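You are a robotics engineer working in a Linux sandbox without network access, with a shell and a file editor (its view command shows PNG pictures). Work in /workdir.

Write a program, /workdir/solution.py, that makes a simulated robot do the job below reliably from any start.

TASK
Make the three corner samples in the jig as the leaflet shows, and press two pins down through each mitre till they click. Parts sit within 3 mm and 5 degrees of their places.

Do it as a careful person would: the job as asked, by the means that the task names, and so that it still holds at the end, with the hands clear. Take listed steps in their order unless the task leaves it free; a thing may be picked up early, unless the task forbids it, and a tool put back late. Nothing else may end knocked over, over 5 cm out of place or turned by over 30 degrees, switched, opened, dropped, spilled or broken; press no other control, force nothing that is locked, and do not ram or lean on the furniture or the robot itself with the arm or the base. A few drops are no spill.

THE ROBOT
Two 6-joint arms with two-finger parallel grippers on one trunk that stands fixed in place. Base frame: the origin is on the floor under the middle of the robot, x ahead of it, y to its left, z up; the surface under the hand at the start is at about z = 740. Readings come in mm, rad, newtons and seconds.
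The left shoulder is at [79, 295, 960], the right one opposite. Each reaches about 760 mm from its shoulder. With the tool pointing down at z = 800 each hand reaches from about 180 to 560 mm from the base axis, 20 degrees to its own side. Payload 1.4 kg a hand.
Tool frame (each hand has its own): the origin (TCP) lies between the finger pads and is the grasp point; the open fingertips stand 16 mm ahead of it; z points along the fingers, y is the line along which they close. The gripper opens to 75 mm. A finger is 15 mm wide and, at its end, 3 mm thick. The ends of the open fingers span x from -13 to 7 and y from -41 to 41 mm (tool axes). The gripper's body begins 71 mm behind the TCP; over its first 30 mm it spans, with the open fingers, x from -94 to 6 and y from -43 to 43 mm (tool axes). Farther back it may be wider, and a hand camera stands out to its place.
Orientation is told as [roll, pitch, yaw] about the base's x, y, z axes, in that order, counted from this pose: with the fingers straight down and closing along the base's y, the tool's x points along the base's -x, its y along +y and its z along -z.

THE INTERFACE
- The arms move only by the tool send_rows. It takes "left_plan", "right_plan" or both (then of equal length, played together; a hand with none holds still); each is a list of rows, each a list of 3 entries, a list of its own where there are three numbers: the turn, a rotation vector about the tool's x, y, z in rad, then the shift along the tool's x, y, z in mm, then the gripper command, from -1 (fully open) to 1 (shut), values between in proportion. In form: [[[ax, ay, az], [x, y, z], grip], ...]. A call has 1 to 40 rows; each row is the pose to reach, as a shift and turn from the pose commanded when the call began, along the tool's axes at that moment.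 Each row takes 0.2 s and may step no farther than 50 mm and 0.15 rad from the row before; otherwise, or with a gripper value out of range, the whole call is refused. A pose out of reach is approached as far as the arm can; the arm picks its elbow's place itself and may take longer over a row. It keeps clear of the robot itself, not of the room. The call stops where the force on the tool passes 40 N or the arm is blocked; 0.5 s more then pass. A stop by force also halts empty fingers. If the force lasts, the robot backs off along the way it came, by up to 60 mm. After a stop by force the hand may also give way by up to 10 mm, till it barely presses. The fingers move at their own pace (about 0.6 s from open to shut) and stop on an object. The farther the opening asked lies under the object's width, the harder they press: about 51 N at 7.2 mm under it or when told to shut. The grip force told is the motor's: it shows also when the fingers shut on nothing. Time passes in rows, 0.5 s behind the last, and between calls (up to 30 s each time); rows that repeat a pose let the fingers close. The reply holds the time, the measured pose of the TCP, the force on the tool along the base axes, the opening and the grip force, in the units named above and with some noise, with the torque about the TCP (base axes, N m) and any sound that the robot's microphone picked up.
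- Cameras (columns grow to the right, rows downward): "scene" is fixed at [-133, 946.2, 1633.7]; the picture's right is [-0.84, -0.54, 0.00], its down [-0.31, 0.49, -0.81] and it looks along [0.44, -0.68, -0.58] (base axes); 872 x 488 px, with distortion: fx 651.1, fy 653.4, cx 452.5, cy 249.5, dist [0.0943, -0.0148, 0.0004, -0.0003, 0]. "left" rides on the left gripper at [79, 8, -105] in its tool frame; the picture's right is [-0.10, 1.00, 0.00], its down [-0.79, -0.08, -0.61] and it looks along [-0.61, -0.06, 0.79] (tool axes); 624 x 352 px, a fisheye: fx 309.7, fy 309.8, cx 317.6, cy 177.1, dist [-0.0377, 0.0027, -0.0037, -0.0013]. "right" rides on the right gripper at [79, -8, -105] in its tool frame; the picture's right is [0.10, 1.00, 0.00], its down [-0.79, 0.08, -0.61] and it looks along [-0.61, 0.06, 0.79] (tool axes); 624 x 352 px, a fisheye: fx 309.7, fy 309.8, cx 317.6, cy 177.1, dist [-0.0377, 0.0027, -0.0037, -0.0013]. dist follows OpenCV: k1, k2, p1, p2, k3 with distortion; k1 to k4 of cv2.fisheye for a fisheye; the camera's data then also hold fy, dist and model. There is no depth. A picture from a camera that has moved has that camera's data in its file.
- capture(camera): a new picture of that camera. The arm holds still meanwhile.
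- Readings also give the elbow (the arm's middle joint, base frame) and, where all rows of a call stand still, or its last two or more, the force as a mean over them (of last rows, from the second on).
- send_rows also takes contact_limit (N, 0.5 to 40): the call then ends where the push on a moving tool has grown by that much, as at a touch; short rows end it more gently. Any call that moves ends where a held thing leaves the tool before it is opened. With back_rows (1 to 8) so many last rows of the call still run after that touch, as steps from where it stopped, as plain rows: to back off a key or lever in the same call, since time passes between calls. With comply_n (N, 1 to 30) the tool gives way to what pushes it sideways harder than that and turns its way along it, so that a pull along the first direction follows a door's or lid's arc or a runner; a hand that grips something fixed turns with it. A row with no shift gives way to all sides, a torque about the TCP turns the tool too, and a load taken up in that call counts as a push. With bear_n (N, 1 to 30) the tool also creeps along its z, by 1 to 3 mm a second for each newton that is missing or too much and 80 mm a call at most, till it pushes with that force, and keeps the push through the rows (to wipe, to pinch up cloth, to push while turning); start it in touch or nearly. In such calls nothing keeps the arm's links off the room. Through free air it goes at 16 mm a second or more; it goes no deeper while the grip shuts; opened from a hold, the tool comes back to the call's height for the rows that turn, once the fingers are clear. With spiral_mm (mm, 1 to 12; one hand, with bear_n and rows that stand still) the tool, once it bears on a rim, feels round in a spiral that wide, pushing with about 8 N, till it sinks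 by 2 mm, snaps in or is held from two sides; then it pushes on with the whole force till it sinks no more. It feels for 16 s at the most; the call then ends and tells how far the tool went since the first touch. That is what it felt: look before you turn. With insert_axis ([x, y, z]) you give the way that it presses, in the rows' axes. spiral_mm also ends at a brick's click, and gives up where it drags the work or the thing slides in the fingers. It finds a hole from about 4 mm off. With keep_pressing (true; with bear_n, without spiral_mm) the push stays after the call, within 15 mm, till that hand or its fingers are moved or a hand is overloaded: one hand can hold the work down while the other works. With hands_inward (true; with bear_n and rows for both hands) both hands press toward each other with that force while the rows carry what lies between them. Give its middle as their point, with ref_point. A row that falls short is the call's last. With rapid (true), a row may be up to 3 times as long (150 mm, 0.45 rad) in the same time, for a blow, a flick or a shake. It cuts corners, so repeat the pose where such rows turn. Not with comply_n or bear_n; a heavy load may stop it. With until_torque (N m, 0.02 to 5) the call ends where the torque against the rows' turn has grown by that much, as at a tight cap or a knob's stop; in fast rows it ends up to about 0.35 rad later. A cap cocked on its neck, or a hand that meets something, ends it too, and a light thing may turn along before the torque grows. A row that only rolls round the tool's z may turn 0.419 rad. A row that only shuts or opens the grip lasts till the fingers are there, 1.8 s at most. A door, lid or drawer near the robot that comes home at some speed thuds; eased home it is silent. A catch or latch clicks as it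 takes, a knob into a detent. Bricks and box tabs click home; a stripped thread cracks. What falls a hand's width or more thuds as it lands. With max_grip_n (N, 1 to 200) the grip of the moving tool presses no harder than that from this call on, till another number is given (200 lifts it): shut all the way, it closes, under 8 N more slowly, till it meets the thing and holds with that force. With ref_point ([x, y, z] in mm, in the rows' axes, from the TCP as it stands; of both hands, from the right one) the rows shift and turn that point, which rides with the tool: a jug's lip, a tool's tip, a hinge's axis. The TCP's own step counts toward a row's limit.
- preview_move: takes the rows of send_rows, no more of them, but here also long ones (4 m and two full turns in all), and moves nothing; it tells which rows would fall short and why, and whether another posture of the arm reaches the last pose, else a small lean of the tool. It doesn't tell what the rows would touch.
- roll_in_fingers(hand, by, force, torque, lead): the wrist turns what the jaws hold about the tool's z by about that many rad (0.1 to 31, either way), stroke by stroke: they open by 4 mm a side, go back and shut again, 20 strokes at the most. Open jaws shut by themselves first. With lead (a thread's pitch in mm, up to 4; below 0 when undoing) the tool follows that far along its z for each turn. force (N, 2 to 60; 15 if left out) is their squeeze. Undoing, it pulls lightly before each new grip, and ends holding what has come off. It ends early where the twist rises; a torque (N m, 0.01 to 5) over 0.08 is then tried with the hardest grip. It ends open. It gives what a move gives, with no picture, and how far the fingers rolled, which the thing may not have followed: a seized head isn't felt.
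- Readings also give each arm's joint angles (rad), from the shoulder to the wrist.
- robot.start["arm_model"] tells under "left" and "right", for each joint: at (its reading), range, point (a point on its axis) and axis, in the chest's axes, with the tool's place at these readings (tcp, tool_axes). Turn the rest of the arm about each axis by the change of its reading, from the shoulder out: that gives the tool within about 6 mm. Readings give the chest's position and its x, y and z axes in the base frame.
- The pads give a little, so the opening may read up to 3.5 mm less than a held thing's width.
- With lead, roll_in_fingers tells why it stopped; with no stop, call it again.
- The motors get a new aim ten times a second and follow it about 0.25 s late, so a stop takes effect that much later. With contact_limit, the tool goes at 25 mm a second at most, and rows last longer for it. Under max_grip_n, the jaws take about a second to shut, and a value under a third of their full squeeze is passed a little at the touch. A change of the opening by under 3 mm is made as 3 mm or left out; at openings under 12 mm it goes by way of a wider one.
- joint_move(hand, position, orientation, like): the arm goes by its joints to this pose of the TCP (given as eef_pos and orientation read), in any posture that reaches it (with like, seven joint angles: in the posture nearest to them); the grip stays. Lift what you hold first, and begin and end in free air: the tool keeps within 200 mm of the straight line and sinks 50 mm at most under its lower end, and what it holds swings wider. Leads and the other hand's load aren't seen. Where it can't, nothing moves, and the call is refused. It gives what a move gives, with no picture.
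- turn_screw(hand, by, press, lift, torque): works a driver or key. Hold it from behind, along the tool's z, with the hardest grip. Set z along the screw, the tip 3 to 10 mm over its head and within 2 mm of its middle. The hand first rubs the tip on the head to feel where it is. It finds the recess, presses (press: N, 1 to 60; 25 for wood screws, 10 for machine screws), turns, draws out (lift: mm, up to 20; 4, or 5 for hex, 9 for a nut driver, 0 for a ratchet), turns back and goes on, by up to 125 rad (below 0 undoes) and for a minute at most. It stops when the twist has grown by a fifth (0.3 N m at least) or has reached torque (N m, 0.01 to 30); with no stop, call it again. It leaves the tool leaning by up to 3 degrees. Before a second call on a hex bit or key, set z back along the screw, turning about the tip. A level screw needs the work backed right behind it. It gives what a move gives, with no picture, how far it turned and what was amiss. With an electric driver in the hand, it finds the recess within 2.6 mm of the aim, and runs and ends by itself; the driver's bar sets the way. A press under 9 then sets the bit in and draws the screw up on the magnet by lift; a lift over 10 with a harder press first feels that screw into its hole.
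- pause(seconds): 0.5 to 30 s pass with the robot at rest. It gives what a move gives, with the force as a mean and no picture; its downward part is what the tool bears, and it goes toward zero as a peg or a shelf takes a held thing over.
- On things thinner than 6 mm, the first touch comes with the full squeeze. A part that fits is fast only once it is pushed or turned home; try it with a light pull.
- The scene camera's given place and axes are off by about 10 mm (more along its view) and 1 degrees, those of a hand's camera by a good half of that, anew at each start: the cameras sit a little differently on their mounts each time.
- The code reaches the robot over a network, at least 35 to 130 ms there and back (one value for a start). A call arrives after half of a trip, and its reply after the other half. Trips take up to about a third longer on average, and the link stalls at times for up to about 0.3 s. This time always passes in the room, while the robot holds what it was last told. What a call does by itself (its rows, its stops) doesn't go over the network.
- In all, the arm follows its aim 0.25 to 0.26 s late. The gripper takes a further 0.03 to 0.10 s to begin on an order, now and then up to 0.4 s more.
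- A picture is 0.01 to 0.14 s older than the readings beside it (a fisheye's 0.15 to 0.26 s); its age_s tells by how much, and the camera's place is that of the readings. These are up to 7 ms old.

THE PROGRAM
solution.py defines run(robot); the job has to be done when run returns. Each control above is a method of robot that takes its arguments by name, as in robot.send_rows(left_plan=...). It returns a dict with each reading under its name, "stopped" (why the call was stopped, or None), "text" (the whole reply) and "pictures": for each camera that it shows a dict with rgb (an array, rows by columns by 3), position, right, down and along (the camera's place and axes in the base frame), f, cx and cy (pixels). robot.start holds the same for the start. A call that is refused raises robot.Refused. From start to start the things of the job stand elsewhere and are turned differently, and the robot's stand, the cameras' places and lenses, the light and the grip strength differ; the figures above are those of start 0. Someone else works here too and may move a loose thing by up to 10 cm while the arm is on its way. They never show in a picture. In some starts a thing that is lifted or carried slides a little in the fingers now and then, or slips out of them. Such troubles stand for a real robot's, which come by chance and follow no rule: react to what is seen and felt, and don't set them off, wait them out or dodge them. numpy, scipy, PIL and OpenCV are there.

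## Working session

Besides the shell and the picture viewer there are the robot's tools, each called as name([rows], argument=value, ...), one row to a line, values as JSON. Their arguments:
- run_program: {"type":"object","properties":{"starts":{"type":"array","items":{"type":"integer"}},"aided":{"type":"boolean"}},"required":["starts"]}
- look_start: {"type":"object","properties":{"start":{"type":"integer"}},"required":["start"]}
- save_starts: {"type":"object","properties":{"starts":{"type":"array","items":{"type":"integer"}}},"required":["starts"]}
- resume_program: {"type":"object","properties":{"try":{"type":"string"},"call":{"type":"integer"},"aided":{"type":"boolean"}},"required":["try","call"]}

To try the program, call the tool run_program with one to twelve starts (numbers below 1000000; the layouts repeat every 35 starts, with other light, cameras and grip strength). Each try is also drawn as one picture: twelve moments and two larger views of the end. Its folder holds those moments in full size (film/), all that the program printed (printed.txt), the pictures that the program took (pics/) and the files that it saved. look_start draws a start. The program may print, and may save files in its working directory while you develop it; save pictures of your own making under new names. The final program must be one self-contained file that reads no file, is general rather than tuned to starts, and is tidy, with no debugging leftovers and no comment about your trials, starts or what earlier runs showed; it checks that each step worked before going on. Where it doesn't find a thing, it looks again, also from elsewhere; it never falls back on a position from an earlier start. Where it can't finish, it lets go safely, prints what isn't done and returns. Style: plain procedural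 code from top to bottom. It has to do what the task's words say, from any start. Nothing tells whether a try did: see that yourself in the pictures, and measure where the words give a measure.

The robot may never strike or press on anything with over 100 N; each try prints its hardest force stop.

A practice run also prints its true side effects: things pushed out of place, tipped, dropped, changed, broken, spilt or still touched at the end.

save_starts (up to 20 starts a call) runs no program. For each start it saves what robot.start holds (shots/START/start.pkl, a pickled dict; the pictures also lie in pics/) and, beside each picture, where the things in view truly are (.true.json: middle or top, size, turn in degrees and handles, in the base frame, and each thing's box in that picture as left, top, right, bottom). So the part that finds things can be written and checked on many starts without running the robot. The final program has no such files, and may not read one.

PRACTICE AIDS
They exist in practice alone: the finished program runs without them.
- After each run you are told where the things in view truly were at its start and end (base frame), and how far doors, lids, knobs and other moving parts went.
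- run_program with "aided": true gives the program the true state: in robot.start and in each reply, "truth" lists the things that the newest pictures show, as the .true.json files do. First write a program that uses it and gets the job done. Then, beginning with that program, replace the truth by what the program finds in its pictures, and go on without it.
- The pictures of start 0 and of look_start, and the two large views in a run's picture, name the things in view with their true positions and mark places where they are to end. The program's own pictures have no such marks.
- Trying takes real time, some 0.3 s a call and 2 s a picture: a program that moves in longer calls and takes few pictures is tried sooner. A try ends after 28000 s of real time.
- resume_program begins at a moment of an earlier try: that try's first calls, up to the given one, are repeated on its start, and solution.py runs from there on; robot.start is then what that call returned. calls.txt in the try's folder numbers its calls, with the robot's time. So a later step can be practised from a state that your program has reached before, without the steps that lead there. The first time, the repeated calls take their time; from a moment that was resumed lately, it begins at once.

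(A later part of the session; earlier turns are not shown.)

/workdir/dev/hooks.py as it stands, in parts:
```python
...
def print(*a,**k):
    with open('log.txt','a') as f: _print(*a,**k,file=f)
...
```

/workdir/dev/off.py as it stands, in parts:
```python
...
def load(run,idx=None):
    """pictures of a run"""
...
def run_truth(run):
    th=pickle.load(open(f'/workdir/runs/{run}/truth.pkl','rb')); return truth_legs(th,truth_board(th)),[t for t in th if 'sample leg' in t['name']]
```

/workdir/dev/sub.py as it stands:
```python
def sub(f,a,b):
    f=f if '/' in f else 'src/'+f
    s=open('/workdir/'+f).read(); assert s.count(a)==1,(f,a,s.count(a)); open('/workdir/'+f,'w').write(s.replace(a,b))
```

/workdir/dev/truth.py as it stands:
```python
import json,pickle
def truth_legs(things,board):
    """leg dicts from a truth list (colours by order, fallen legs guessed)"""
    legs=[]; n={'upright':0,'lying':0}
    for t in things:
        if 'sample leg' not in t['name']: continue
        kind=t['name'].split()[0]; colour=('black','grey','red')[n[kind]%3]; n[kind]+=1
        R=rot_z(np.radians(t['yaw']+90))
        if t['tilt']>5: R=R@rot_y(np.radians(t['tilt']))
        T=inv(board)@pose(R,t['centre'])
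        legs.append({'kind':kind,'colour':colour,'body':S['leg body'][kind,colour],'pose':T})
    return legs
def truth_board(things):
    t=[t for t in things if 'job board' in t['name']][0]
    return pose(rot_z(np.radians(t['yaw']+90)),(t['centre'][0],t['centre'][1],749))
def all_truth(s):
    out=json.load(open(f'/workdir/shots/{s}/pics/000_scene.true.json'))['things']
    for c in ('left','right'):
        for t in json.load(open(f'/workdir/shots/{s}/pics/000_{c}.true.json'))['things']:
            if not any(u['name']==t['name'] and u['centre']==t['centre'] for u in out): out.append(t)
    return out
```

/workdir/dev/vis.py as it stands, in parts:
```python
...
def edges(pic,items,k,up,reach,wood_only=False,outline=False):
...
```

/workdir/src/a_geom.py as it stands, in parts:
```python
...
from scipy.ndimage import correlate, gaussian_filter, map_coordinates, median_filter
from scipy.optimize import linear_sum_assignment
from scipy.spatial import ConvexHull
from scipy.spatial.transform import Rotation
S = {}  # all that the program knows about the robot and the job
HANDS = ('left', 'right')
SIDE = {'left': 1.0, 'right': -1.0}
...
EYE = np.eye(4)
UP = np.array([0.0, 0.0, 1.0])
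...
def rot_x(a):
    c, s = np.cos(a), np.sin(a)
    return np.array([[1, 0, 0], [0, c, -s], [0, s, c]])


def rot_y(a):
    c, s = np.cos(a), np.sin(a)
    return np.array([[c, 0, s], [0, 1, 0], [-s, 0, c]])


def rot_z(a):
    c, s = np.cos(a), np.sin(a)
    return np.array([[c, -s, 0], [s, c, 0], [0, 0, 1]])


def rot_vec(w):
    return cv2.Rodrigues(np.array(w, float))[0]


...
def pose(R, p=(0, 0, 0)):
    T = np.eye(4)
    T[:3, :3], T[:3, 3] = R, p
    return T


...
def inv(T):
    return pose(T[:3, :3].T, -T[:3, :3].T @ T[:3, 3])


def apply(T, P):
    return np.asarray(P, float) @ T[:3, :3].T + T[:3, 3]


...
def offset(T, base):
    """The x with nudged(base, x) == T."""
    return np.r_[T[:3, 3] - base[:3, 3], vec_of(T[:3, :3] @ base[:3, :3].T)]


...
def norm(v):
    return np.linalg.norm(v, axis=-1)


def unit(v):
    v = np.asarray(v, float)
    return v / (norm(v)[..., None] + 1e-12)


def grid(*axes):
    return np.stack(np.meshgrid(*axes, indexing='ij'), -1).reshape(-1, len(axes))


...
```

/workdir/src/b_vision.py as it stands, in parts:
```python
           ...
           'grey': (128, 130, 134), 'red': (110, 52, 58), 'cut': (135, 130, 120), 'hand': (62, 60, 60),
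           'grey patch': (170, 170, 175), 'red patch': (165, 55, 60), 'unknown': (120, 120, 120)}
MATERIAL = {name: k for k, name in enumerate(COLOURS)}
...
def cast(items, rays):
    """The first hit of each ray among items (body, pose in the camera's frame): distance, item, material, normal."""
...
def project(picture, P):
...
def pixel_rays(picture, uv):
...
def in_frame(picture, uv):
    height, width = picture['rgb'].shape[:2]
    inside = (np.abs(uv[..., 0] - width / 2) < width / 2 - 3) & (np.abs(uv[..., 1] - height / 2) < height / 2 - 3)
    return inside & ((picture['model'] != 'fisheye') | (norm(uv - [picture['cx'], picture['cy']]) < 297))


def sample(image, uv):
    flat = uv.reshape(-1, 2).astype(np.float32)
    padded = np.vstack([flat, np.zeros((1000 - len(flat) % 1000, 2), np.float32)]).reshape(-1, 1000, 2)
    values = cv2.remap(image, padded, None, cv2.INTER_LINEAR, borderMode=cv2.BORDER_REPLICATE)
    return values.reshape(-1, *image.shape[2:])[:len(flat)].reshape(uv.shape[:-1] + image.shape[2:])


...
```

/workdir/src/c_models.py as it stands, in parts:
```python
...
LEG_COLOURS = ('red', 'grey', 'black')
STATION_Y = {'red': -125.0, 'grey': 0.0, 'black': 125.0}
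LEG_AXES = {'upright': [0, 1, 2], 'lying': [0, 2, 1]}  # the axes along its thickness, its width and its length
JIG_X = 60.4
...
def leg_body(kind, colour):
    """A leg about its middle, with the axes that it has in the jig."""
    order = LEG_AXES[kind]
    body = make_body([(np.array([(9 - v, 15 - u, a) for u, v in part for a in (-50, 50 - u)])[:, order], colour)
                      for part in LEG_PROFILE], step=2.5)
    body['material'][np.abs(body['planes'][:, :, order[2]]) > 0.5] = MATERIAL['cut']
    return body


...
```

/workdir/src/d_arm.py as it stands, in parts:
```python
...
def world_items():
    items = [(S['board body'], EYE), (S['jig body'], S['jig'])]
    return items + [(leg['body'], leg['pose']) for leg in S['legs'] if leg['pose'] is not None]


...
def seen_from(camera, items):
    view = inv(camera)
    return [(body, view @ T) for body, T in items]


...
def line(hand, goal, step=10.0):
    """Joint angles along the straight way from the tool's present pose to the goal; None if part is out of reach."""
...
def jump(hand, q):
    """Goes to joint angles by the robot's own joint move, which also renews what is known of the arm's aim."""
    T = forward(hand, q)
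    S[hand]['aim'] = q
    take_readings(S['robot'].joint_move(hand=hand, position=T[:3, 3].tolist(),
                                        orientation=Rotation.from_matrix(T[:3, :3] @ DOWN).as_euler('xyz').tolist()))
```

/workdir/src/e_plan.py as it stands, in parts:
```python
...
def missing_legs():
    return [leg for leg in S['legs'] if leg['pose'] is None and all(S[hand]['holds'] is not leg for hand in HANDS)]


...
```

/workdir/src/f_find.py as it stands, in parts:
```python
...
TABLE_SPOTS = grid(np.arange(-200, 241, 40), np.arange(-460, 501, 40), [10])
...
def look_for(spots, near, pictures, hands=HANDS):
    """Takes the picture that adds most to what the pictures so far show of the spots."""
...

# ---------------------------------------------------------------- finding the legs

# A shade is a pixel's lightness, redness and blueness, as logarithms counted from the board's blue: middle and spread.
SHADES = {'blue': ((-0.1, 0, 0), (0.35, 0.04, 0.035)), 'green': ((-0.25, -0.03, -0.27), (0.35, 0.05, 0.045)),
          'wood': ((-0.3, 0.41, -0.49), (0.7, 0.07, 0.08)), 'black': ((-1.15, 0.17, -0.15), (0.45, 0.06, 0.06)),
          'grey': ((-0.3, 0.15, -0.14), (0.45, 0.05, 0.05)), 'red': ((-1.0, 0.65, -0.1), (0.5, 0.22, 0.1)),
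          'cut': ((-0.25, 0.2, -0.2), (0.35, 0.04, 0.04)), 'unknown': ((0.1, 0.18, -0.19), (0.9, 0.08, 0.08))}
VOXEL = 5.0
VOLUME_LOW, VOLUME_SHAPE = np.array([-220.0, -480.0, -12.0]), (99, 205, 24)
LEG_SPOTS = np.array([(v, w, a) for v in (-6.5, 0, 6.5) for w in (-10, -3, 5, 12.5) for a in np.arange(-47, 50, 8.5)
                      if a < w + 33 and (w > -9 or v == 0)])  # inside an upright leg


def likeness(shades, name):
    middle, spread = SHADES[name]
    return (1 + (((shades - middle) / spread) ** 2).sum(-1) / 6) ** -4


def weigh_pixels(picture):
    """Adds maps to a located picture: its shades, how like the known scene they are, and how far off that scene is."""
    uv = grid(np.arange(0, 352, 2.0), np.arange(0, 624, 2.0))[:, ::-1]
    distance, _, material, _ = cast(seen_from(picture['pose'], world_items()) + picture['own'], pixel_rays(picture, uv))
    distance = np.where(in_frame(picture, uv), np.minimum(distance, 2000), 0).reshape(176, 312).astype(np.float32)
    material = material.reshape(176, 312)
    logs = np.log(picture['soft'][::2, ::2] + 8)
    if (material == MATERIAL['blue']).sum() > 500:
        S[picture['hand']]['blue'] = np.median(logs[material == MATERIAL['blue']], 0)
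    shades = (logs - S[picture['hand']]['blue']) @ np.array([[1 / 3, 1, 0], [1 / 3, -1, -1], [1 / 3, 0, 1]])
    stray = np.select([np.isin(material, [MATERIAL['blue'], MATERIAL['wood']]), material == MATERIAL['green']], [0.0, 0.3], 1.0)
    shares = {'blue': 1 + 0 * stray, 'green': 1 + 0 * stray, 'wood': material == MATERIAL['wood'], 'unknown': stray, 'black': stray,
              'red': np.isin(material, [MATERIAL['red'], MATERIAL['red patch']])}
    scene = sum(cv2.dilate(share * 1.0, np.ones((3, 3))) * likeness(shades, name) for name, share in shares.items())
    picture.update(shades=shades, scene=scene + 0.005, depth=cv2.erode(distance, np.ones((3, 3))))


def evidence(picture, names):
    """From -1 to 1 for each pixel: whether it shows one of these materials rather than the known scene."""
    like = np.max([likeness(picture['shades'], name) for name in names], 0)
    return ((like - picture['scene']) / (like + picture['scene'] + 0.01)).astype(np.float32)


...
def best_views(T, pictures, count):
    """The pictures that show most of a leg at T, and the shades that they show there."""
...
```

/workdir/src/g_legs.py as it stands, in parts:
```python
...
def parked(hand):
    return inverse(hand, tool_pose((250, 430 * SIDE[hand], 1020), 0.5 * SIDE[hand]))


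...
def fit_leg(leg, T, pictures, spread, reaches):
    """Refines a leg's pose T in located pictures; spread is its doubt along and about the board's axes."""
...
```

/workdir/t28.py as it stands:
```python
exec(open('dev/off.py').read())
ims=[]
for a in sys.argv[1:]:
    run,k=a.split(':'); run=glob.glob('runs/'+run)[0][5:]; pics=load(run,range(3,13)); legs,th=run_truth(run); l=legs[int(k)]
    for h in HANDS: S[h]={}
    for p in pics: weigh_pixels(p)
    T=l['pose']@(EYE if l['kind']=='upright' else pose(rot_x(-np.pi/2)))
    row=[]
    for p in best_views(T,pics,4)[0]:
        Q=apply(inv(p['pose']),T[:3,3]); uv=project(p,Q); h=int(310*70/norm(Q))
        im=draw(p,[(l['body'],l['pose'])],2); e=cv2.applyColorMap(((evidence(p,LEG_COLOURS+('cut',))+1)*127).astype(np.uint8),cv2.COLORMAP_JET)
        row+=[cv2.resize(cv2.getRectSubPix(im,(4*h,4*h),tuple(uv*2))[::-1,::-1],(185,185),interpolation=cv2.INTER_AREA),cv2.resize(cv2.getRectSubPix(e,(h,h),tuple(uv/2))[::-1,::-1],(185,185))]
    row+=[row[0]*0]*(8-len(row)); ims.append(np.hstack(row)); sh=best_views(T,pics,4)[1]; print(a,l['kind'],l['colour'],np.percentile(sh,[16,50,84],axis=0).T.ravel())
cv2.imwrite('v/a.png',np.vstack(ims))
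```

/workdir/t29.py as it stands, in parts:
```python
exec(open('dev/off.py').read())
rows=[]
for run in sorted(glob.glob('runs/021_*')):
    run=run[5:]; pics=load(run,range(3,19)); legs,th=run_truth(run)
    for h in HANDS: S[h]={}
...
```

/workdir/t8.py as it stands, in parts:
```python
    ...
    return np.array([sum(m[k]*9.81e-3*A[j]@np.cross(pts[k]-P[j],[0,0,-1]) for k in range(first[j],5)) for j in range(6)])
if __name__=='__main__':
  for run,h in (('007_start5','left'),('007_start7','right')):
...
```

View /workdir/v/a.png

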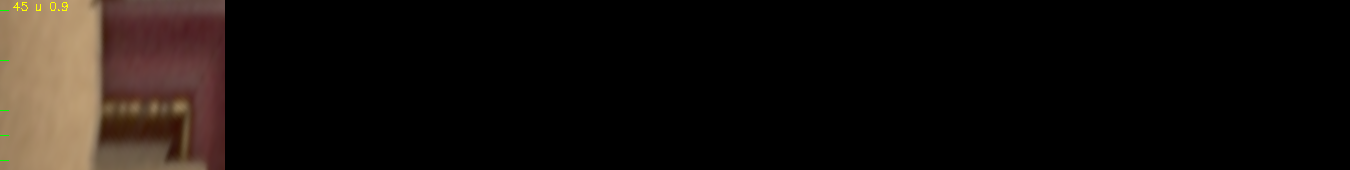

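```bash
cd /workdir && cat > t30.py <<'E'
exec(open('dev/off.py').read())
ims={}
for run in sorted(glob.glob('runs/021_*')):
  pics=load(run[5:]); legs,th=run_truth(run[5:])
  for p in pics:
    for l,t in zip(legs,th):
        if t['tilt']: continue
        k,c,T=l['kind'],l['colour'],inv(p['pose'])@l['pose']
        n=T[:3,:3]@-np.eye(3)[0]; f=-n@unit(T[:3,3])
        if f<0.45 or norm(T[:3,3])>400: continue
        u=np.arange(-2,32,0.2); v=np.interp(u,[0,20.6,23.8,29.8],[17.9,17.5,15.4,11]); a=np.arange(-45,45,0.4)
        P=np.stack(np.broadcast_arrays(9-v[:,None],15-u[:,None],a[None]),-1)[...,LEG_AXES[k]]
        Q=apply(T,P); uv=project(p,Q); vis=cast(seen_from(p['pose'],world_items())+p['own'][:5],unit(Q[::10,::10].reshape(-1,3)))[0]>norm(Q[::10,::10].reshape(-1,3))
        if in_frame(p,uv).mean()<0.9 or vis.mean()<0.7: continue
        im=(255*(sample(p['soft'],uv)[...,::-1]/255)**0.65).astype(np.uint8).copy()
        for x in (0,10,20,25,30): cv2.line(im,(0,(x+2)*5),(8,(x+2)*5),(0,255,0))
        cv2.putText(im,'%d %s %.1f'%(p['n'],k[0],f),(12,10),0,0.4,(0,255,255)); ims.setdefault(c,[]).append((norm(T[:3,3])/f,len(ims.get(c,[])),im))
rows=[[x[2] for x in sorted(v,key=lambda x:x[:2])[:6]] for v in ims.values()]
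cv2.imwrite('v/a.png',np.vstack([np.hstack(r+[r[0]*0]*(6-len(r))) for r in rows]))
E
python t30.py
```

```text
(no output)
```

View /workdir/v/a.png

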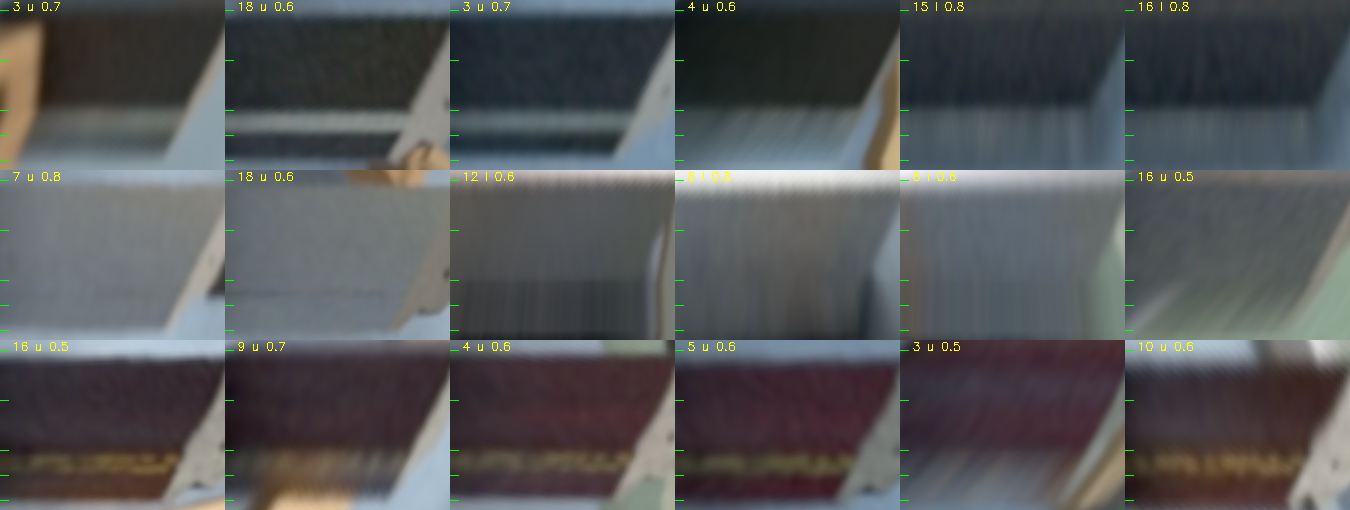

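```bash
cd /workdir && python - <<'E'
exec(open('dev/sub.py').read())
sub('b_vision.py',"""           'grey patch': (170, 170, 175),""","""           'brown': (66, 52, 47), 'gold': (150, 125, 70), 'silver': (125, 130, 130),
           'grey patch': (170, 170, 175),""")
sub('c_models.py',"""    body['material'][np.abs(body['planes'][:, :, order[2]]) > 0.5] = MATERIAL['cut']
""","""    back, outer, end = np.moveaxis(body['planes'][:, :, order], -1, 0)
    if colour == 'red':
        body['material'][(back > 0.9) | (outer < -0.9)] = MATERIAL['brown']
    body['material'][0, (back[0] < -0.7) & (outer[0] < -0.4)] = MATERIAL[BEADS[colour]]
    body['material'][np.abs(end) > 0.5] = MATERIAL['cut']
""")
sub('c_models.py',"LEG_AXES = {","BEADS = {'red': 'gold', 'grey': 'grey', 'black': 'silver'}\nLEG_AXES = {")
s=open('src/f_find.py').read(); s=s[:s.index("# ---------------------------------------------------------------- finding the legs")]
s+='''# ---------------------------------------------------------------- finding the legs

# A shade is a pixel's lightness, redness and blueness, as logarithms counted from the board's blue: middle and spread.
SHADES = {'blue': ((-0.1, 0, 0), (0.35, 0.04, 0.035)), 'green': ((-0.25, -0.03, -0.27), (0.35, 0.05, 0.045)),
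          'wood': ((-0.3, 0.41, -0.49), (0.7, 0.07, 0.08)), 'paper': ((0.4, 0.2, -0.22), (0.3, 0.07, 0.08)),
          'dark': ((-1.3, 0.17, -0.14), (0.4, 0.12, 0.08)), 'grey': ((-0.4, 0.15, -0.15), (0.4, 0.06, 0.06)),
          'red': ((-1.0, 0.6, -0.08), (0.5, 0.2, 0.1))}
VOXEL = 5.0
VOLUME_LOW, VOLUME_SHAPE = np.array([-220.0, -480.0, -12.0]), (99, 209, 24)
LEG_SPOTS = np.array([(v, w, a) for v in (-6.5, 0, 6.5) for w in (-10, -3, 5, 12.5) for a in np.arange(-47, 50, 8.5)
                      if a < w + 33 and (w > -9 or v == 0)])  # inside an upright leg
LIKE_UPRIGHT = {'upright': EYE, 'lying': pose(rot_z(np.pi) @ rot_x(np.pi / 2))}  # gives either kind the same outline
RESTS = [(np.eye(3), 50), (rot_x(np.pi / 2), 15), (rot_x(-np.pi / 2), 15), (rot_y(np.pi / 2), 9), (rot_y(-np.pi / 2), 9)]


def likeness(shades, name):
    middle, spread = SHADES[name]
    return (1 + (((shades - middle) / spread) ** 2).sum(-1) / 6) ** -4


def weigh_pixels(picture):
    """Adds half-size maps to a located picture: its shades, the known scene's distance, and votes for or against a leg."""
    uv = grid(np.arange(0, 352, 2.0), np.arange(0, 624, 2.0))[:, ::-1]
    distance, _, material, _ = cast(seen_from(picture['pose'], world_items()) + picture['own'], pixel_rays(picture, uv))
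    distance = np.where(in_frame(picture, uv), np.minimum(distance, 2000), 0).reshape(176, 312).astype(np.float32)
    blue, green, wood, hand, unknown = [material.reshape(176, 312) == MATERIAL[name] for name in ('blue', 'green', 'wood', 'hand', 'unknown')]
    logs = np.log(picture['soft'][::2, ::2] + 8)
    if blue.sum() > 500:
        S[picture['hand']]['blue'] = np.median(logs[blue], 0)
    shades = ((logs - S[picture['hand']]['blue']) @ [[1 / 3, 1, 0], [1 / 3, -1, -1], [1 / 3, 0, 1]]).astype(np.float32)
    table = likeness(shades, 'blue') + likeness(shades, 'green')
    leg = np.max([likeness(shades, name) for name in ('dark', 'grey', 'red')], 0)
    around = gaussian_filter((table > 0.1) * 1.0, 12) / (gaussian_filter(1.0 * (distance > 0) * ~hand, 12) + 1e-3)
    stray = np.select([blue | wood, green | unknown], [0.0, np.clip(1.4 - 2 * around, 0.1, 1)], 1.0)
    scene = table + cv2.dilate(wood * 1.0, np.ones((3, 3))) * likeness(shades, 'wood')
    scene += cv2.dilate(stray, np.ones((3, 3))) * (leg + likeness(shades, 'paper'))
    picture.update(shades=shades, votes=((leg - scene) / (leg + scene + 0.02)).astype(np.float32),
                   depth=cv2.erode(distance, np.ones((3, 3))))


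def leg_volume(pictures):
    """For each voxel over the table: up to 1 where all views show a leg, below 0 where any shows the bare scene."""
    centres = VOLUME_LOW + VOXEL * grid(*map(np.arange, VOLUME_SHAPE))
    votes, voters = np.zeros(len(centres)), np.full(len(centres), 0.8)
    for picture in pictures:
        P = apply(inv(picture['pose']), centres)
        uv = project(picture, P)
        vote, depth = sample(np.dstack([picture['votes'], picture['depth']]), uv / 2).T
        vote *= in_frame(picture, uv) * (norm(P) < depth + 8) * np.minimum(350 / norm(P), 1) ** 2
        votes, voters = votes + np.where(vote < 0, 2 * vote, vote), voters + np.abs(vote)
    volume = np.maximum(votes / voters, -0.4)
    for body in (S['board body'], S['jig body']):
        for low, high in zip(body['low'], body['high']):
            volume[((centres > low + 1) & (centres < high - 1)).all(1)] = -0.6
    return volume.reshape(VOLUME_SHAPE), centres


def on_board(p):
    return (np.abs(p[..., :2]) < (164.5, 429.6)).all(-1)


def best_fill(volume, R, p, height=None):
    """Breeds poses of the leg's shape till it fills the voted voxels best. With a height, it rests on the board or the table."""
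    random = np.random.default_rng(0)
    for spread in np.geomspace(1, 0.1, 10):
        if height:
            p = np.c_[p[:, :2], height - 9.0 * ~on_board(p)]
        spots = (LEG_SPOTS @ R.transpose(0, 2, 1) + p[:, None] - VOLUME_LOW) / VOXEL
        full = map_coordinates(volume, np.moveaxis(spots, -1, 0), order=1, cval=-0.4).mean(1)
        best, parents = pose(R[full.argmax()], p[full.argmax()]), np.resize(np.argsort(-full)[:15], 240)
        steps = random.normal(size=(240, 6)) * [5, 5, 8, 0.12, 0.12, 0.5] * spread * (np.arange(240) >= 15)[:, None]
        steps = steps.reshape(-1, 2, 3) @ R[parents].transpose(0, 2, 1)
        R, p = Rotation.from_rotvec(steps[:, 1] * (UP if height else 1)).as_matrix() @ R[parents], p[parents] + steps[:, 0]
    return {'pose': best, 'full': full.max() - 0.08 * (not height), 'rests': bool(height)}


def leg_shapes(volume, seed):
    """The ways in which a leg's shape may fill the voted voxels round a seed: resting on any side, or leaning."""
    yaws, alongs = grid(np.arange(0, np.pi, 0.1), np.arange(-36, 37, 12)).T
    turns, shapes = Rotation.from_rotvec(np.outer(yaws, UP)).as_matrix(), []
    for R, height in RESTS:
        shapes.append(best_fill(volume, turns @ R, seed + alongs[:, None] * (turns @ R)[..., 2], height))
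        T = shapes[-1]['pose']
        shapes.append(best_fill(volume, (rot_z(np.pi) @ T[:3, :3])[None], T[None, :3, 3], height))
    R = Rotation.random(2240, random_state=0).as_matrix()
    free = best_fill(volume, R, seed + np.tile(alongs, 10)[:, None] * R[..., 2])
    if max(shape['full'] for shape in shapes) < free['full']:
        shapes += [dict(free, pose=free['pose'] @ np.diag(flip)) for flip in grid(*[(1, -1)] * 3, [1]) if flip.prod() > 0]
    shapes.sort(key=lambda shape: -shape['full'])
    return [shape for shape in shapes[:8] if shape['full'] > shapes[0]['full'] - 0.2]


def covered(items, picture):
    """The votes, shades and materials of the pixels where the first of the items would show, their areas and facing."""
    items = seen_from(picture['pose'], items)
    outline = project(picture, apply(items[0][1], items[0][0]['frame'])) / 2
    low, high = np.clip([outline.min(0), outline.max(0) + 1], 0, (312, 176)).astype(int)
    u, v = grid(*map(np.arange, low, high)).T
    distance, who, material, normal = cast(items, pixel_rays(picture, 2 * np.c_[u, v]))
    shown = (who == 0) & (distance < picture['depth'][v, u] + 8)
    return {'votes': picture['votes'][v, u][shown], 'shades': picture['shades'][v, u][shown], 'material': material[shown],
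            'area': (np.minimum(distance[shown], 330) * 2 / picture['f']) ** 2, 'facing': normal[shown] @ picture['pose'][2, :3]}


def colour_misfits(parts):
    """How far the covered pixels are from each colour of leg."""
    sides = np.vstack([np.c_[part['shades'], part['facing']][(part['material'] != MATERIAL['cut']) & (part['votes'] > -0.3)]
                       for part in parts] + [[-0.9, 0.2, 0, 0]])
    light, red = np.median(sides[:, 0] - 0.55 * np.maximum(sides[:, 3], 0)), np.percentile(sides[:, 1], (50, 65, 80)).mean()
    return {'red': np.hypot(max(light + 1.1, 0) / 0.3, max(0.32 - red, 0) / 0.06),
            'grey': np.hypot(max(-0.7 - light, 0) / 0.25, max(red - 0.19, 0) / 0.06),
            'black': np.hypot(max(light + 1.2, 0) / 0.25, max(red - 0.2, 0) / 0.06)}


def at_rest(T):
    """The pose with its small tilt taken out and set on the board or the table, if it is near to that."""
    k = np.abs(T[2, :3]).argmax()
    flat = pose(rot_vec(np.cross(T[:3, k] * np.sign(T[2, k]), UP)) @ T[:3, :3], T[:3, 3])
    flat[2, 3] = min((50, 15, 9), key=lambda height: abs(height - 9 * ~on_board(T[:3, 3]) - T[2, 3])) - 9 * ~on_board(T[:3, 3])
    return flat if abs(T[2, k]) > 0.997 and abs(flat[2, 3] - T[2, 3]) < 2.5 else T


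def read_leg(shapes, pictures):
    """Fits the shapes to the pictures' edges. Gives the best fit of each kind, and the misfit of each colour."""
    parts = [covered([(S['leg body']['upright', 'grey'], shapes[0]['pose'])], picture) for picture in pictures]
    shown = np.array([np.sqrt(len(part['area']) * part['area'].sum()) for part in parts])
    best = [k for k in np.argsort(-shown)[:5] if shown[k] > 0.3 * shown.max()]
    pictures, misfits = [pictures[k] for k in best], colour_misfits([parts[k] for k in best])
    fits = []
    for shape in shapes * bool(pictures):
        level = shape['rests'] and on_board(shape['pose'][:3, 3])
        spread = (5, 5, 0.3, 0.01, 0.01, 0.2) if level else (5, 5, 4, 0.12, 0.12, 0.2)
        for kind, turn in LIKE_UPRIGHT.items():
            leg = {'body': S['leg body'][kind, min(misfits, key=misfits.get)]}
            fit = fit_leg(leg, shape['pose'] @ turn, pictures, spread, (10, 5, 3))
            parts = [covered([(leg['body'], fit['pose'])], picture) for picture in pictures]
            cover = sum(part['votes'] @ part['area'] for part in parts) / 2000 / len(parts)
            as_laid = shape['pose'][2, 2 if kind == 'upright' else 1] > 0.9
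            fits.append(dict(fit, kind=kind, parts=parts, cover=cover, worth=fit['score'] + 0.5 * cover + 0.06 * as_laid))
    return fits, misfits, len(pictures)


def leg_readings(pictures, count):
    """So many things in the pictures that might be legs."""
    for picture in pictures:
        weigh_pixels(picture)
    volume, centres = leg_volume(pictures)
    for _ in range(count):
        seed = centres[(gaussian_filter(volume, 1.3) - 0.7 * gaussian_filter(volume, 4)).argmax()]
        shapes = leg_shapes(volume, seed)
        T = shapes[0]['pose']
        volume.ravel()[(np.abs((centres - T[:3, 3]) @ T[:3, :3]) < [15, 20, 56]).all(1) | (norm(centres - seed) < 18)] = -0.4
        yield shapes, read_leg(shapes, pictures)
'''
open('src/f_find.py','w').write(s)
E
cat > t27.py <<'E'
exec(open('dev/off.py').read())
for run in sys.argv[1:]:
    run=glob.glob('runs/'+run)[0]; s=int(run.split('start')[1]); pics=load(run[5:],range(3,13)); legs,th=run_truth(run[5:])
    for h in HANDS: S[h]={}
    t=time.time()
    for shapes,(fits,mis,n) in leg_readings(pics,8):
        if not fits: continue
        fits.sort(key=lambda f:-f['worth']); f=fits[0]; T=at_rest(f['pose']); mis=colour_misfits(f['parts'])
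        d=[norm(l['pose'][:3,3]-T[:3,3]) for l in legs]; k=np.argmin(d); l=legs[k]; e=offset(T,l['pose'])
        print(s,'%.2f'%shapes[0]['full'],len(shapes),n,' '.join('%.1f'%mis[c] for c in LEG_COLOURS),' '.join('%s%d/%d'%(f['kind'][0],100*f['score'],100*f['cover']) for f in fits[:3]),'|',
            (l['colour'][0]+l['kind'][0]+('*' if th[k]['tilt'] else '')+' %.1f %.0f'%(norm(e[:3]),np.degrees(norm(e[3:])))) if d[k]<30 else T[:3,3].round())
    print('%.0fs'%(time.time()-t))
E
python t27.py 021_start{71,72,77} > tmp/o1 & python t27.py 021_start{83,85,104} > tmp/o2; wait; cat tmp/o1 tmp/o2
```

```text
71 0.83 8 4 0.0 8.0 7.5 l54/88 u43/88 u39/78 | rl 0.6 0
71 0.81 8 4 2.2 3.2 0.0 l57/87 u49/88 l36/82 | bl 0.2 0
71 0.74 2 4 0.0 5.3 4.3 u20/45 l21/46 u12/45 | ru 8.2 98
71 0.56 4 5 2.8 2.7 0.0 u48/19 l35/19 l13/16 | bu 0.4 1
71 0.51 4 4 3.3 0.0 2.6 l40/25 u38/24 l28/18 | gl 0.5 0
71 0.19 4 4 2.3 2.2 0.0 l5/13 u8/7 u6/10 | [ -88. -273.   56.]
71 0.15 8 5 2.6 0.2 1.8 l9/3 l10/2 l12/2 | [210. 159.   4.]
71 -0.11 8 4 2.1 0.4 1.9 l11/-1 l10/-2 l6/4 | [-130.  -49.   97.]
14s
72 0.41 8 5 3.4 0.0 2.7 l41/23 u40/22 l32/21 | gl 0.2 0
72 0.65 2 4 2.9 0.2 2.9 u53/40 l46/39 u18/31 | gu 0.8 1
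72 0.73 2 3 0.0 5.6 4.6 u39/80 l36/79 u13/62 | ru 0.6 2
72 0.65 8 1 0.0 9.7 9.0 l61/94 u58/92 l51/88 | rl 0.5 0
72 0.40 6 4 2.2 3.5 0.0 u56/20 l43/20 l37/14 | bu* 0.1 0
72 0.62 8 3 2.1 2.7 0.0 l55/41 l50/37 u50/37 | bl* 0.1 180
72 0.29 6 3 2.1 2.5 0.0 l13/27 u17/30 l18/26 | bl* 26.2 177
72 0.04 8 3 2.7 0.5 1.5 u34/5 l23/5 u19/1 | [  95. -439.   92.]
12s
77 0.68 8 5 3.7 0.0 3.4 l39/43 u37/40 l31/38 | gl 0.5 1
77 0.71 8 5 2.2 3.4 0.0 l61/58 u58/58 l44/47 | bl 0.7 0
77 0.53 6 4 2.7 0.0 2.0 u19/24 l23/24 u19/20 | gu 2.5 138
77 0.76 8 5 0.0 9.3 8.8 l56/43 u53/44 l46/41 | rl 0.3 0
77 0.37 2 5 0.3 3.0 1.7 u30/20 l27/20 l21/21 | ru 0.8 3
77 0.23 4 4 0.7 2.8 1.3 u15/5 l12/8 u11/9 | [-102. -227.   66.]
77 0.65 2 3 2.3 3.1 0.0 u51/55 l47/55 u23/39 | bu 0.2 1
77 0.18 6 2 0.1 9.5 9.2 l18/33 u11/29 l13/39 | [-132. -297.   51.]
14s
83 0.75 2 5 3.5 0.0 2.6 l47/56 u44/55 l33/48 | gl 0.2 0
83 0.80 8 5 0.0 7.9 7.2 l39/63 u35/62 l24/57 | rl 0.7 0
83 0.72 2 4 2.3 0.8 1.2 u41/53 l35/52 u14/41 | gu 0.3 0
83 0.76 2 5 0.0 3.3 2.4 u43/52 l28/51 u20/44 | ru 0.1 0
83 0.42 8 3 2.3 2.7 0.0 l38/16 l25/9 l26/9 | bl* 0.7 180
83 0.37 2 3 3.0 2.5 0.0 u47/16 u32/14 l33/15 | bu 0.7 6
83 0.00 8 2 2.9 0.5 1.5 u22/12 u22/6 u20/8 | [-204.  331.   73.]
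83 -0.16 8 2 1.6 1.9 0.4 u6/-37 l3/-34 u4/-46 | [ -6. 386.  15.]
11s
85 0.81 8 4 2.3 3.0 0.0 l53/94 u55/93 l38/82 | bl 0.9 0
85 0.75 2 3 0.0 8.6 8.3 u46/69 l34/68 u15/54 | ru 1.1 2
85 0.44 8 4 3.3 0.0 2.3 l40/31 u26/28 u22/30 | gl 0.3 0
85 0.63 2 5 4.0 3.0 0.0 u40/36 l33/36 u13/24 | bu 0.5 0
85 0.55 8 4 0.0 8.0 7.4 u41/34 l40/35 l35/26 | rl* 1.1 177
85 0.36 2 3 3.3 0.0 2.3 u47/20 u34/16 l38/19 | gu 0.8 2
85 -0.04 8 3 0.0 7.7 7.1 u24/28 l16/32 l23/27 | rl* 6.1 166
85 -0.19 8 5 3.3 0.0 2.4 l41/23 u40/24 l27/21 | gl 0.3 0
13s
104 0.74 8 5 0.0 6.5 5.9 l49/57 u46/57 l38/52 | rl 1.0 0
104 0.74 2 4 0.4 4.0 1.6 u44/58 l22/56 l15/49 | ru 0.4 0
104 0.73 8 3 2.8 0.5 1.5 l54/78 u52/78 l38/76 | gl 0.7 1
104 0.63 2 3 3.1 2.5 0.0 u47/46 u35/40 l35/39 | bu 0.4 2
104 0.63 8 2 2.3 2.7 0.0 l48/84 u42/84 u25/73 | bl* 0.4 180
104 0.34 4 3 2.5 2.9 0.0 u14/29 l12/26 u13/25 | [  25. -417.   38.]
104 -0.02 8 4 2.6 2.8 0.0 u20/0 l13/-1 l10/0 | [-215. -319.    5.]
104 0.13 8 4 3.0 0.0 2.9 l37/6 u30/7 u21/3 | gu 1.7 180
13s
```

```bash
cd /workdir && python - <<'E'
exec(open('dev/sub.py').read())
sub('f_find.py',"""    table = likeness(shades, 'blue') + likeness(shades, 'green')
""","""    table = likeness(shades, 'blue') + likeness(shades, 'green') + likeness(shades, 'paper') * ~(blue | wood)
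""")
sub('f_find.py',"gaussian_filter((table > 0.1) * 1.0, 12)","gaussian_filter(1.0 * (distance > 0) * ~hand * (table + 0.03 > leg), 12)")
sub('f_find.py',"* (leg + likeness(shades, 'paper'))","* leg")
sub('f_find.py',"'paper': ((0.4, 0.2, -0.22), (0.3, 0.07, 0.08))","'paper': ((0.4, 0.2, -0.24), (0.2, 0.07, 0.08))")
E
sed -i 's/(evidence(p,LEG_COLOURS+(.cut.,))+1)/(p["votes"]+1)/' t28.py
python - <<'E'
s=open('/workdir/t28.py').read()
s=s.replace("best_views(T,pics,4)[0]","sorted(pics,key=lambda p:-np.sqrt(len(covered([(l['body'],l['pose'])],p)['area'])*covered([(l['body'],l['pose'])],p)['area'].sum()))[:4]").replace("; sh=best_views(T,pics,4)[1]; print(a,l['kind'],l['colour'],np.percentile(sh,[16,50,84],axis=0).T.ravel())","")
s=s.replace("range(3,13)","range(3,19)")
open('/workdir/t28.py','w').write(s)
E
python t28.py 021_start71:2 021_start104:2 021_start91:0 021_start95:0 021_start101:2 021_start101:5
```

```text
(no output)
```

View /workdir/v/a.png

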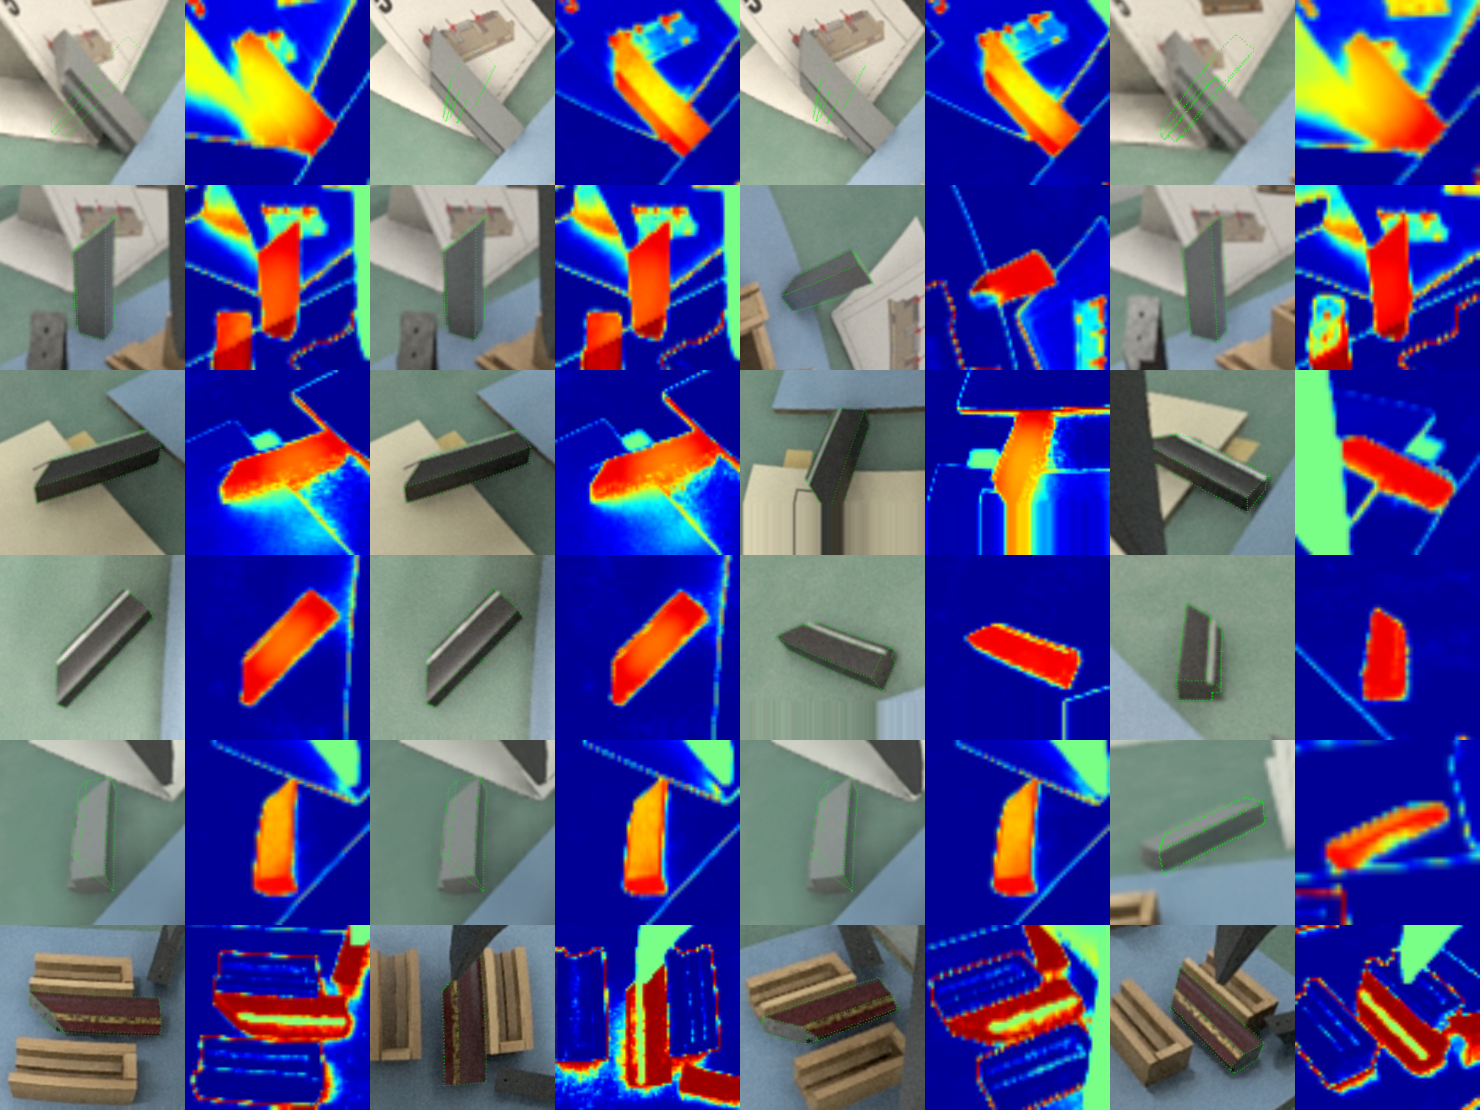

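```bash
cd /workdir && python - <<'E'
exec(open('dev/sub.py').read())
s=open('src/f_find.py').read(); s=s[:s.index("def read_leg(")]
s+='''def judge_leg(kind, colour, outline, rests, pictures, reaches):
    """Fits a leg with about this outline to the pictures' edges, and rates the fit."""
    leg = {'body': S['leg body'][kind, colour]}
    spread = (5, 5, 0.3, 0.01, 0.01, 0.2) if rests and on_board(outline[:3, 3]) else (5, 5, 4, 0.12, 0.12, 0.2)
    fit = fit_leg(leg, outline @ LIKE_UPRIGHT[kind], pictures, spread, reaches)
    parts = [covered(leg['body'], fit['pose'], picture) for picture in pictures]
    cover = np.mean([part['votes'] @ part['area'] for part in parts]) / 2000
    return dict(fit, kind=kind, rests=rests, outline=fit['pose'] @ inv(LIKE_UPRIGHT[kind]), parts=parts, cover=cover,
                worth=fit['score'] + 0.4 * cover + 0.1 * (fit['pose'][2, 2] > 0.9))


def read_leg(shapes, pictures):
    """The best fit of either kind among the shapes, its lead over other outlines, and the misfit of each colour."""
    parts = [covered(S['leg body']['upright', 'grey'], shapes[0]['pose'], picture) for picture in pictures]
    shown = np.array([np.sqrt(len(part['area']) * part['area'].sum()) for part in parts])
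    best = [k for k in np.argsort(-shown)[:5] if shown[k] >= 0.25 * shown.max()]
    pictures, misfits = [pictures[k] for k in best], colour_misfits([parts[k] for k in best])
    colour, fits = min(misfits, key=misfits.get), []
    for shape in shapes:
        kind = 'upright' if shape['pose'][2, 2] > 0.5 else 'lying'
        fits.append(judge_leg(kind, colour, shape['pose'], shape['rests'], pictures, (10, 5)))
    fits = [judge_leg(kind, colour, fit['outline'], fit['rests'], pictures, (5, 3))
            for fit in sorted(fits, key=lambda fit: -fit['worth'])[:3] for kind in LEG_AXES]
    fits.sort(key=lambda fit: -fit['worth'])
    rivals = [fit['worth'] for fit in fits if norm(offset(fit['outline'], fits[0]['outline']) / np.repeat([8, 0.3], 3)) > 1]
    return {'best': fits[0], 'lead': fits[0]['worth'] - max(rivals, default=0), 'misfits': colour_misfits(fits[0]['parts']),
            'views': len(pictures), **{fit['kind']: fit for fit in fits[::-1]}}


def leg_readings(pictures, count):
    """So many things in the pictures that might be legs and are not yet known."""
    for picture in pictures:
        weigh_pixels(picture)
    (volume, centres), readings = leg_volume(pictures), []
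    for _ in range(count):
        seed = centres[(gaussian_filter(volume, 1.3) - 0.7 * gaussian_filter(volume, 4)).argmax()]
        shapes = leg_shapes(volume, seed)
        if shapes[0]['full'] > 0:
            readings.append(read_leg(shapes, pictures))
        T = readings[-1]['best']['outline'] if shapes[0]['full'] > 0 else shapes[0]['pose']
        volume.ravel()[(np.abs((centres - T[:3, 3]) @ T[:3, :3]) < [15, 20, 56]).all(1) | (norm(centres - seed) < 18)] = -0.4
    return sorted(readings, key=lambda reading: -reading['best']['worth'])


def name_legs(readings, strictness):
    """Gives the missing legs the poses of those readings that leave no doubt, the clearest first. Gives the other readings."""
    while missing_legs():
        known = np.array([leg['pose'][:3, 3] for leg in S['legs'] if leg['pose'] is not None]).reshape(-1, 3)
        readings = [reading for reading in readings if (norm(known - reading['best']['pose'][:3, 3]) > 17).all()]
        clearest = 0.06 * strictness, None, None
        for reading in readings:
            worths = [reading[leg['kind']]['worth'] - 0.08 * reading['misfits'][leg['colour']] for leg in missing_legs()]
            leg, (second, first) = missing_legs()[np.argmax(worths)], np.sort(worths + [0])[-2:]
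            fit = reading[leg['kind']]
            if (fit['score'] > 0.28 + 0.06 * strictness and fit['cover'] > 0.12 and reading['lead'] >= 0.05 * strictness
                    and reading['views'] > 1 and reading['misfits'][leg['colour']] < 2 - 0.7 * strictness and first - second > clearest[0]):
                clearest = first - second, leg, fit
        if clearest[1] is None:
            break
        clearest[1]['pose'] = at_rest(clearest[2]['pose'])
    return readings


def find_legs(pictures):
    """Finds the missing legs in these pictures and in as many more as that takes. Tells whether all were found."""
    for strictness in (1, 1, 0.7, 0.5, 0.2, 0, 0):
        doubtful = name_legs(leg_readings(pictures, len(missing_legs()) + 3), strictness)
        if not missing_legs():
            return True
        for reading in doubtful[:len(missing_legs())]:
            for _ in range(2 if reading['best']['score'] > 0.2 else 1):
                look_for(apply(reading['best']['outline'], LEG_SPOTS[::20]), 200, pictures)
        if strictness < 1 or len(doubtful) < len(missing_legs()):
            for _ in range(2):
                look_for(TABLE_SPOTS, 350, pictures)
    return False


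def survey():
    """Looks over the whole table with both hands and finds the six legs."""
    pictures = []
    for hand in HANDS:
        jump(hand, parked(hand))
    for hand in HANDS:
        for _ in range(6):
            look_for(TABLE_SPOTS[TABLE_SPOTS[:, 1] * SIDE[hand] > -70], 350, pictures, [hand])
    return find_legs(pictures)


def find_again(leg, place):
    """Looks for a leg that is not where it was thought to be, first round a place."""
    pictures, leg['pose'] = [], None
    for _ in range(4):
        look_for(TABLE_SPOTS[norm((TABLE_SPOTS - place)[:, :2]) < 150], 280, pictures)
    return find_legs(pictures)
'''
open('src/f_find.py','w').write(s)
sub('f_find.py','''def covered(items, picture):
    """The votes, shades and materials of the pixels where the first of the items would show, their areas and facing."""
    items = seen_from(picture['pose'], items)
    outline = project(picture, apply(items[0][1], items[0][0]['frame'])) / 2
''','''def covered(body, T, picture):
    """The votes, shades and materials of the pixels where a body at T would show, their areas and how they face up."""
    T = inv(picture['pose']) @ T
    outline = project(picture, apply(T, body['frame'])) / 2
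''')
sub('f_find.py',"""    distance, who, material, normal = cast(items, pixel_rays(picture, 2 * np.c_[u, v]))
    shown = (who == 0) & (distance < picture['depth'][v, u] + 8)
""","""    distance, _, material, normal = cast([(body, T)], pixel_rays(picture, 2 * np.c_[u, v]))
    shown = distance < picture['depth'][v, u] + 8
""")
sub('f_find.py',"""    return [shape for shape in shapes[:8] if shape['full'] > shapes[0]['full'] - 0.2]
""","""    shapes = [shape for shape in shapes[:10] if shape['full'] > shapes[0]['full'] - 0.2]
    standing = [shape for shape in shapes if shape['rests'] and shape['pose'][2, 2] > 0.5][:1]
    return shapes + [dict(shape, pose=shape['pose'] @ pose(rot_z(k * np.pi / 4))) for shape in standing for k in (1, 2, 3, 5, 6, 7)]
""")
sub('a_geom.py',"from scipy.optimize import linear_sum_assignment\n","")
E
cat > t27.py <<'E'
exec(open('dev/off.py').read())
def report(legs,th):
    out=[]
    for l in S['legs']:
        k=[i for i,t in enumerate(legs) if (t['kind'],t['colour'])==(l['kind'],l['colour'])][0]
        if l['pose'] is None: out.append(l['colour'][0]+l['kind'][0]+':--'); continue
        e=offset(l['pose'],legs[k]['pose']); out.append('%s%s%s:%.1f/%.0f'%(l['colour'][0],l['kind'][0],'*'*bool(th[k]['tilt']),norm(e[:3]),np.degrees(norm(e[3:]))))
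    return ' '.join(out)
if __name__=='__main__':
  for run in sys.argv[1:]:
    run=glob.glob('runs/'+run)[0]; s=int(run.split('start')[1]); pics=load(run[5:],range(3,19)); legs,th=run_truth(run[5:])
    for h in HANDS: S[h]={'holds':None}
    for n,strict in ((10,1),(16,1),(16,0.5)):
        t=time.time(); rest=name_legs(leg_readings(pics[:n],len(missing_legs())+3),strict)
        print(s,n,report(legs,th),'%.0fs'%(time.time()-t),*['[%s %.2f %.2f lead %.2f v%d k%.2f %s]'%(r['best']['pose'][:2,3].round(),r['best']['score'],r['best']['cover'],r['lead'],r['views'],r['upright']['worth']-r['lying']['worth'],np.array(list(r['misfits'].values())).round(1)) for r in rest[:max(1,len(missing_legs()))]])
        if not missing_legs(): break
    pickle.dump([l['pose'] for l in S['legs']],open(run+'/found.pkl','wb'))
E
python t27.py 021_start{71,72,77,78,83,85} > tmp/o1 & python t27.py 021_start{89,91,95,97,101,104} > tmp/o2; wait; cat tmp/o1 tmp/o2
```

```text
71 10 ru:0.8/0 gu:-- bu:0.4/1 rl:0.6/0 gl:0.5/0 bl:0.2/0 14s [[ 261. -150.] 0.17 0.25 lead 0.05 v3 k-0.07 [0.9 3.5 3.6]]
71 16 ru:0.8/0 gu*:1.3/82 bu:0.4/1 rl:0.6/0 gl:0.5/0 bl:0.2/0 10s [[202. 158.] 0.35 0.50 lead 0.21 v5 k0.12 [3.2 0.  2.8]]
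72 10 ru:0.6/2 gu:0.7/1 bu*:0.1/0 rl:0.6/0 gl:0.1/0 bl:-- 11s [[ 204. -367.] 0.54 0.41 lead 0.04 v3 k-0.11 [2.1 2.5 0. ]]
72 16 ru:0.6/2 gu:0.7/1 bu*:0.1/0 rl:0.6/0 gl:0.1/0 bl*:0.1/180 9s [[ 195. -367.] 0.55 0.57 lead 0.07 v5 k-0.16 [2.2 3.  0. ]]
77 10 ru:-- gu:0.4/1 bu:0.2/0 rl:0.4/0 gl:0.5/1 bl:0.7/0 13s [[158. 125.] 0.31 0.38 lead 0.12 v5 k0.13 [0.3 3.  1.7]]
77 16 ru:0.9/2 gu:0.4/1 bu:0.2/0 rl:0.4/0 gl:0.5/1 bl:0.7/0 9s [[159. 125.] 0.42 0.33 lead 0.32 v5 k0.32 [0.  3.9 2. ]]
78 10 ru:0.5/0 gu:0.8/0 bu:0.6/0 rl*:0.9/0 gl:-- bl:0.6/1 11s [[ -32. -374.] 0.47 0.81 lead 0.01 v2 k-0.10 [4.1 0.  3.8]]
78 16 ru:0.5/0 gu:0.8/0 bu:0.6/0 rl*:0.9/0 gl:-- bl:0.6/1 9s [[ -32. -374.] 0.47 0.81 lead 0.01 v2 k-0.10 [4.1 0.  3.7]]
78 16 ru:0.5/0 gu:0.8/0 bu:0.6/0 rl*:0.9/0 gl:-- bl:0.6/1 8s [[ -32. -374.] 0.47 0.81 lead 0.01 v2 k-0.10 [4.1 0.  3.7]]
83 10 ru:0.2/0 gu:0.3/1 bu:0.7/6 rl:0.8/0 gl:0.2/0 bl*:0.5/180 12s [[-134.   64.] 0.48 0.57 lead 0.16 v5 k-0.13 [3.5 0.  2.6]]
85 10 ru:1.1/2 gu:0.8/2 bu:0.5/0 rl:-- gl:0.4/0 bl:0.9/0 12s [[ 219. -332.] 0.36 0.30 lead 0.02 v4 k-0.09 [0.  7.6 6.9]]
85 16 ru:1.1/2 gu:0.8/2 bu:0.5/0 rl*:0.7/1 gl:0.4/0 bl:0.9/0 9s [[ 218. -332.] 0.41 0.51 lead 0.06 v5 k-0.16 [0.  8.1 7.4]]
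89 10 ru:0.1/0 gu:0.6/0 bu:0.6/1 rl*:0.6/0 gl:0.7/1 bl:1.1/0 12s [[-107. -248.] 0.54 0.80 lead 0.15 v5 k-0.13 [3.3 0.  2.5]]
91 10 ru:0.9/2 gu:0.5/1 bu:-- rl:0.8/0 gl:0.9/0 bl*:0.1/180 11s [[238. -95.] 0.20 0.15 lead 0.01 v4 k-0.01 [1.3 3.6 4. ]]
91 16 ru:0.9/2 gu:0.5/1 bu*:12.2/69 rl:0.8/0 gl:0.9/0 bl*:0.1/180 9s [[ 86. 488.] 0.37 0.48 lead 0.05 v5 k-0.12 [1.6 3.6 0.4]]
95 10 ru:0.7/1 gu:0.2/1 bu*:0.5/1 rl:0.4/1 gl:0.4/0 bl:-- 12s [[ 138. -382.] 0.50 0.51 lead 0.02 v4 k-0.09 [2.6 2.7 0. ]]
95 16 ru:0.7/1 gu:0.2/1 bu*:0.5/1 rl:0.4/1 gl:0.4/0 bl:0.3/0 10s [[ 138. -382.] 0.55 0.75 lead 0.10 v5 k-0.14 [2.3 3.3 0. ]]
97 10 ru:0.9/2 gu:0.4/1 bu:0.2/1 rl*:1.6/177 gl:0.7/0 bl:0.8/0 12s [[-159. -364.] 0.43 0.44 lead 0.11 v3 k-0.07 [2.9 0.  2.1]]
101 10 ru*:0.6/19 gu*:0.8/180 bu:0.1/1 rl*:0.4/0 gl:0.9/0 bl:0.3/0 11s [[223. 293.] 0.47 0.26 lead 0.19 v3 k0.08 [3.  0.  2.5]]
104 10 ru:0.4/0 gu:0.5/0 bu:0.5/2 rl:1.1/0 gl:0.7/1 bl*:0.4/180 12s [[-131. -391.] 0.54 0.79 lead 0.15 v3 k-0.11 [2.8 0.5 1.5]]
```

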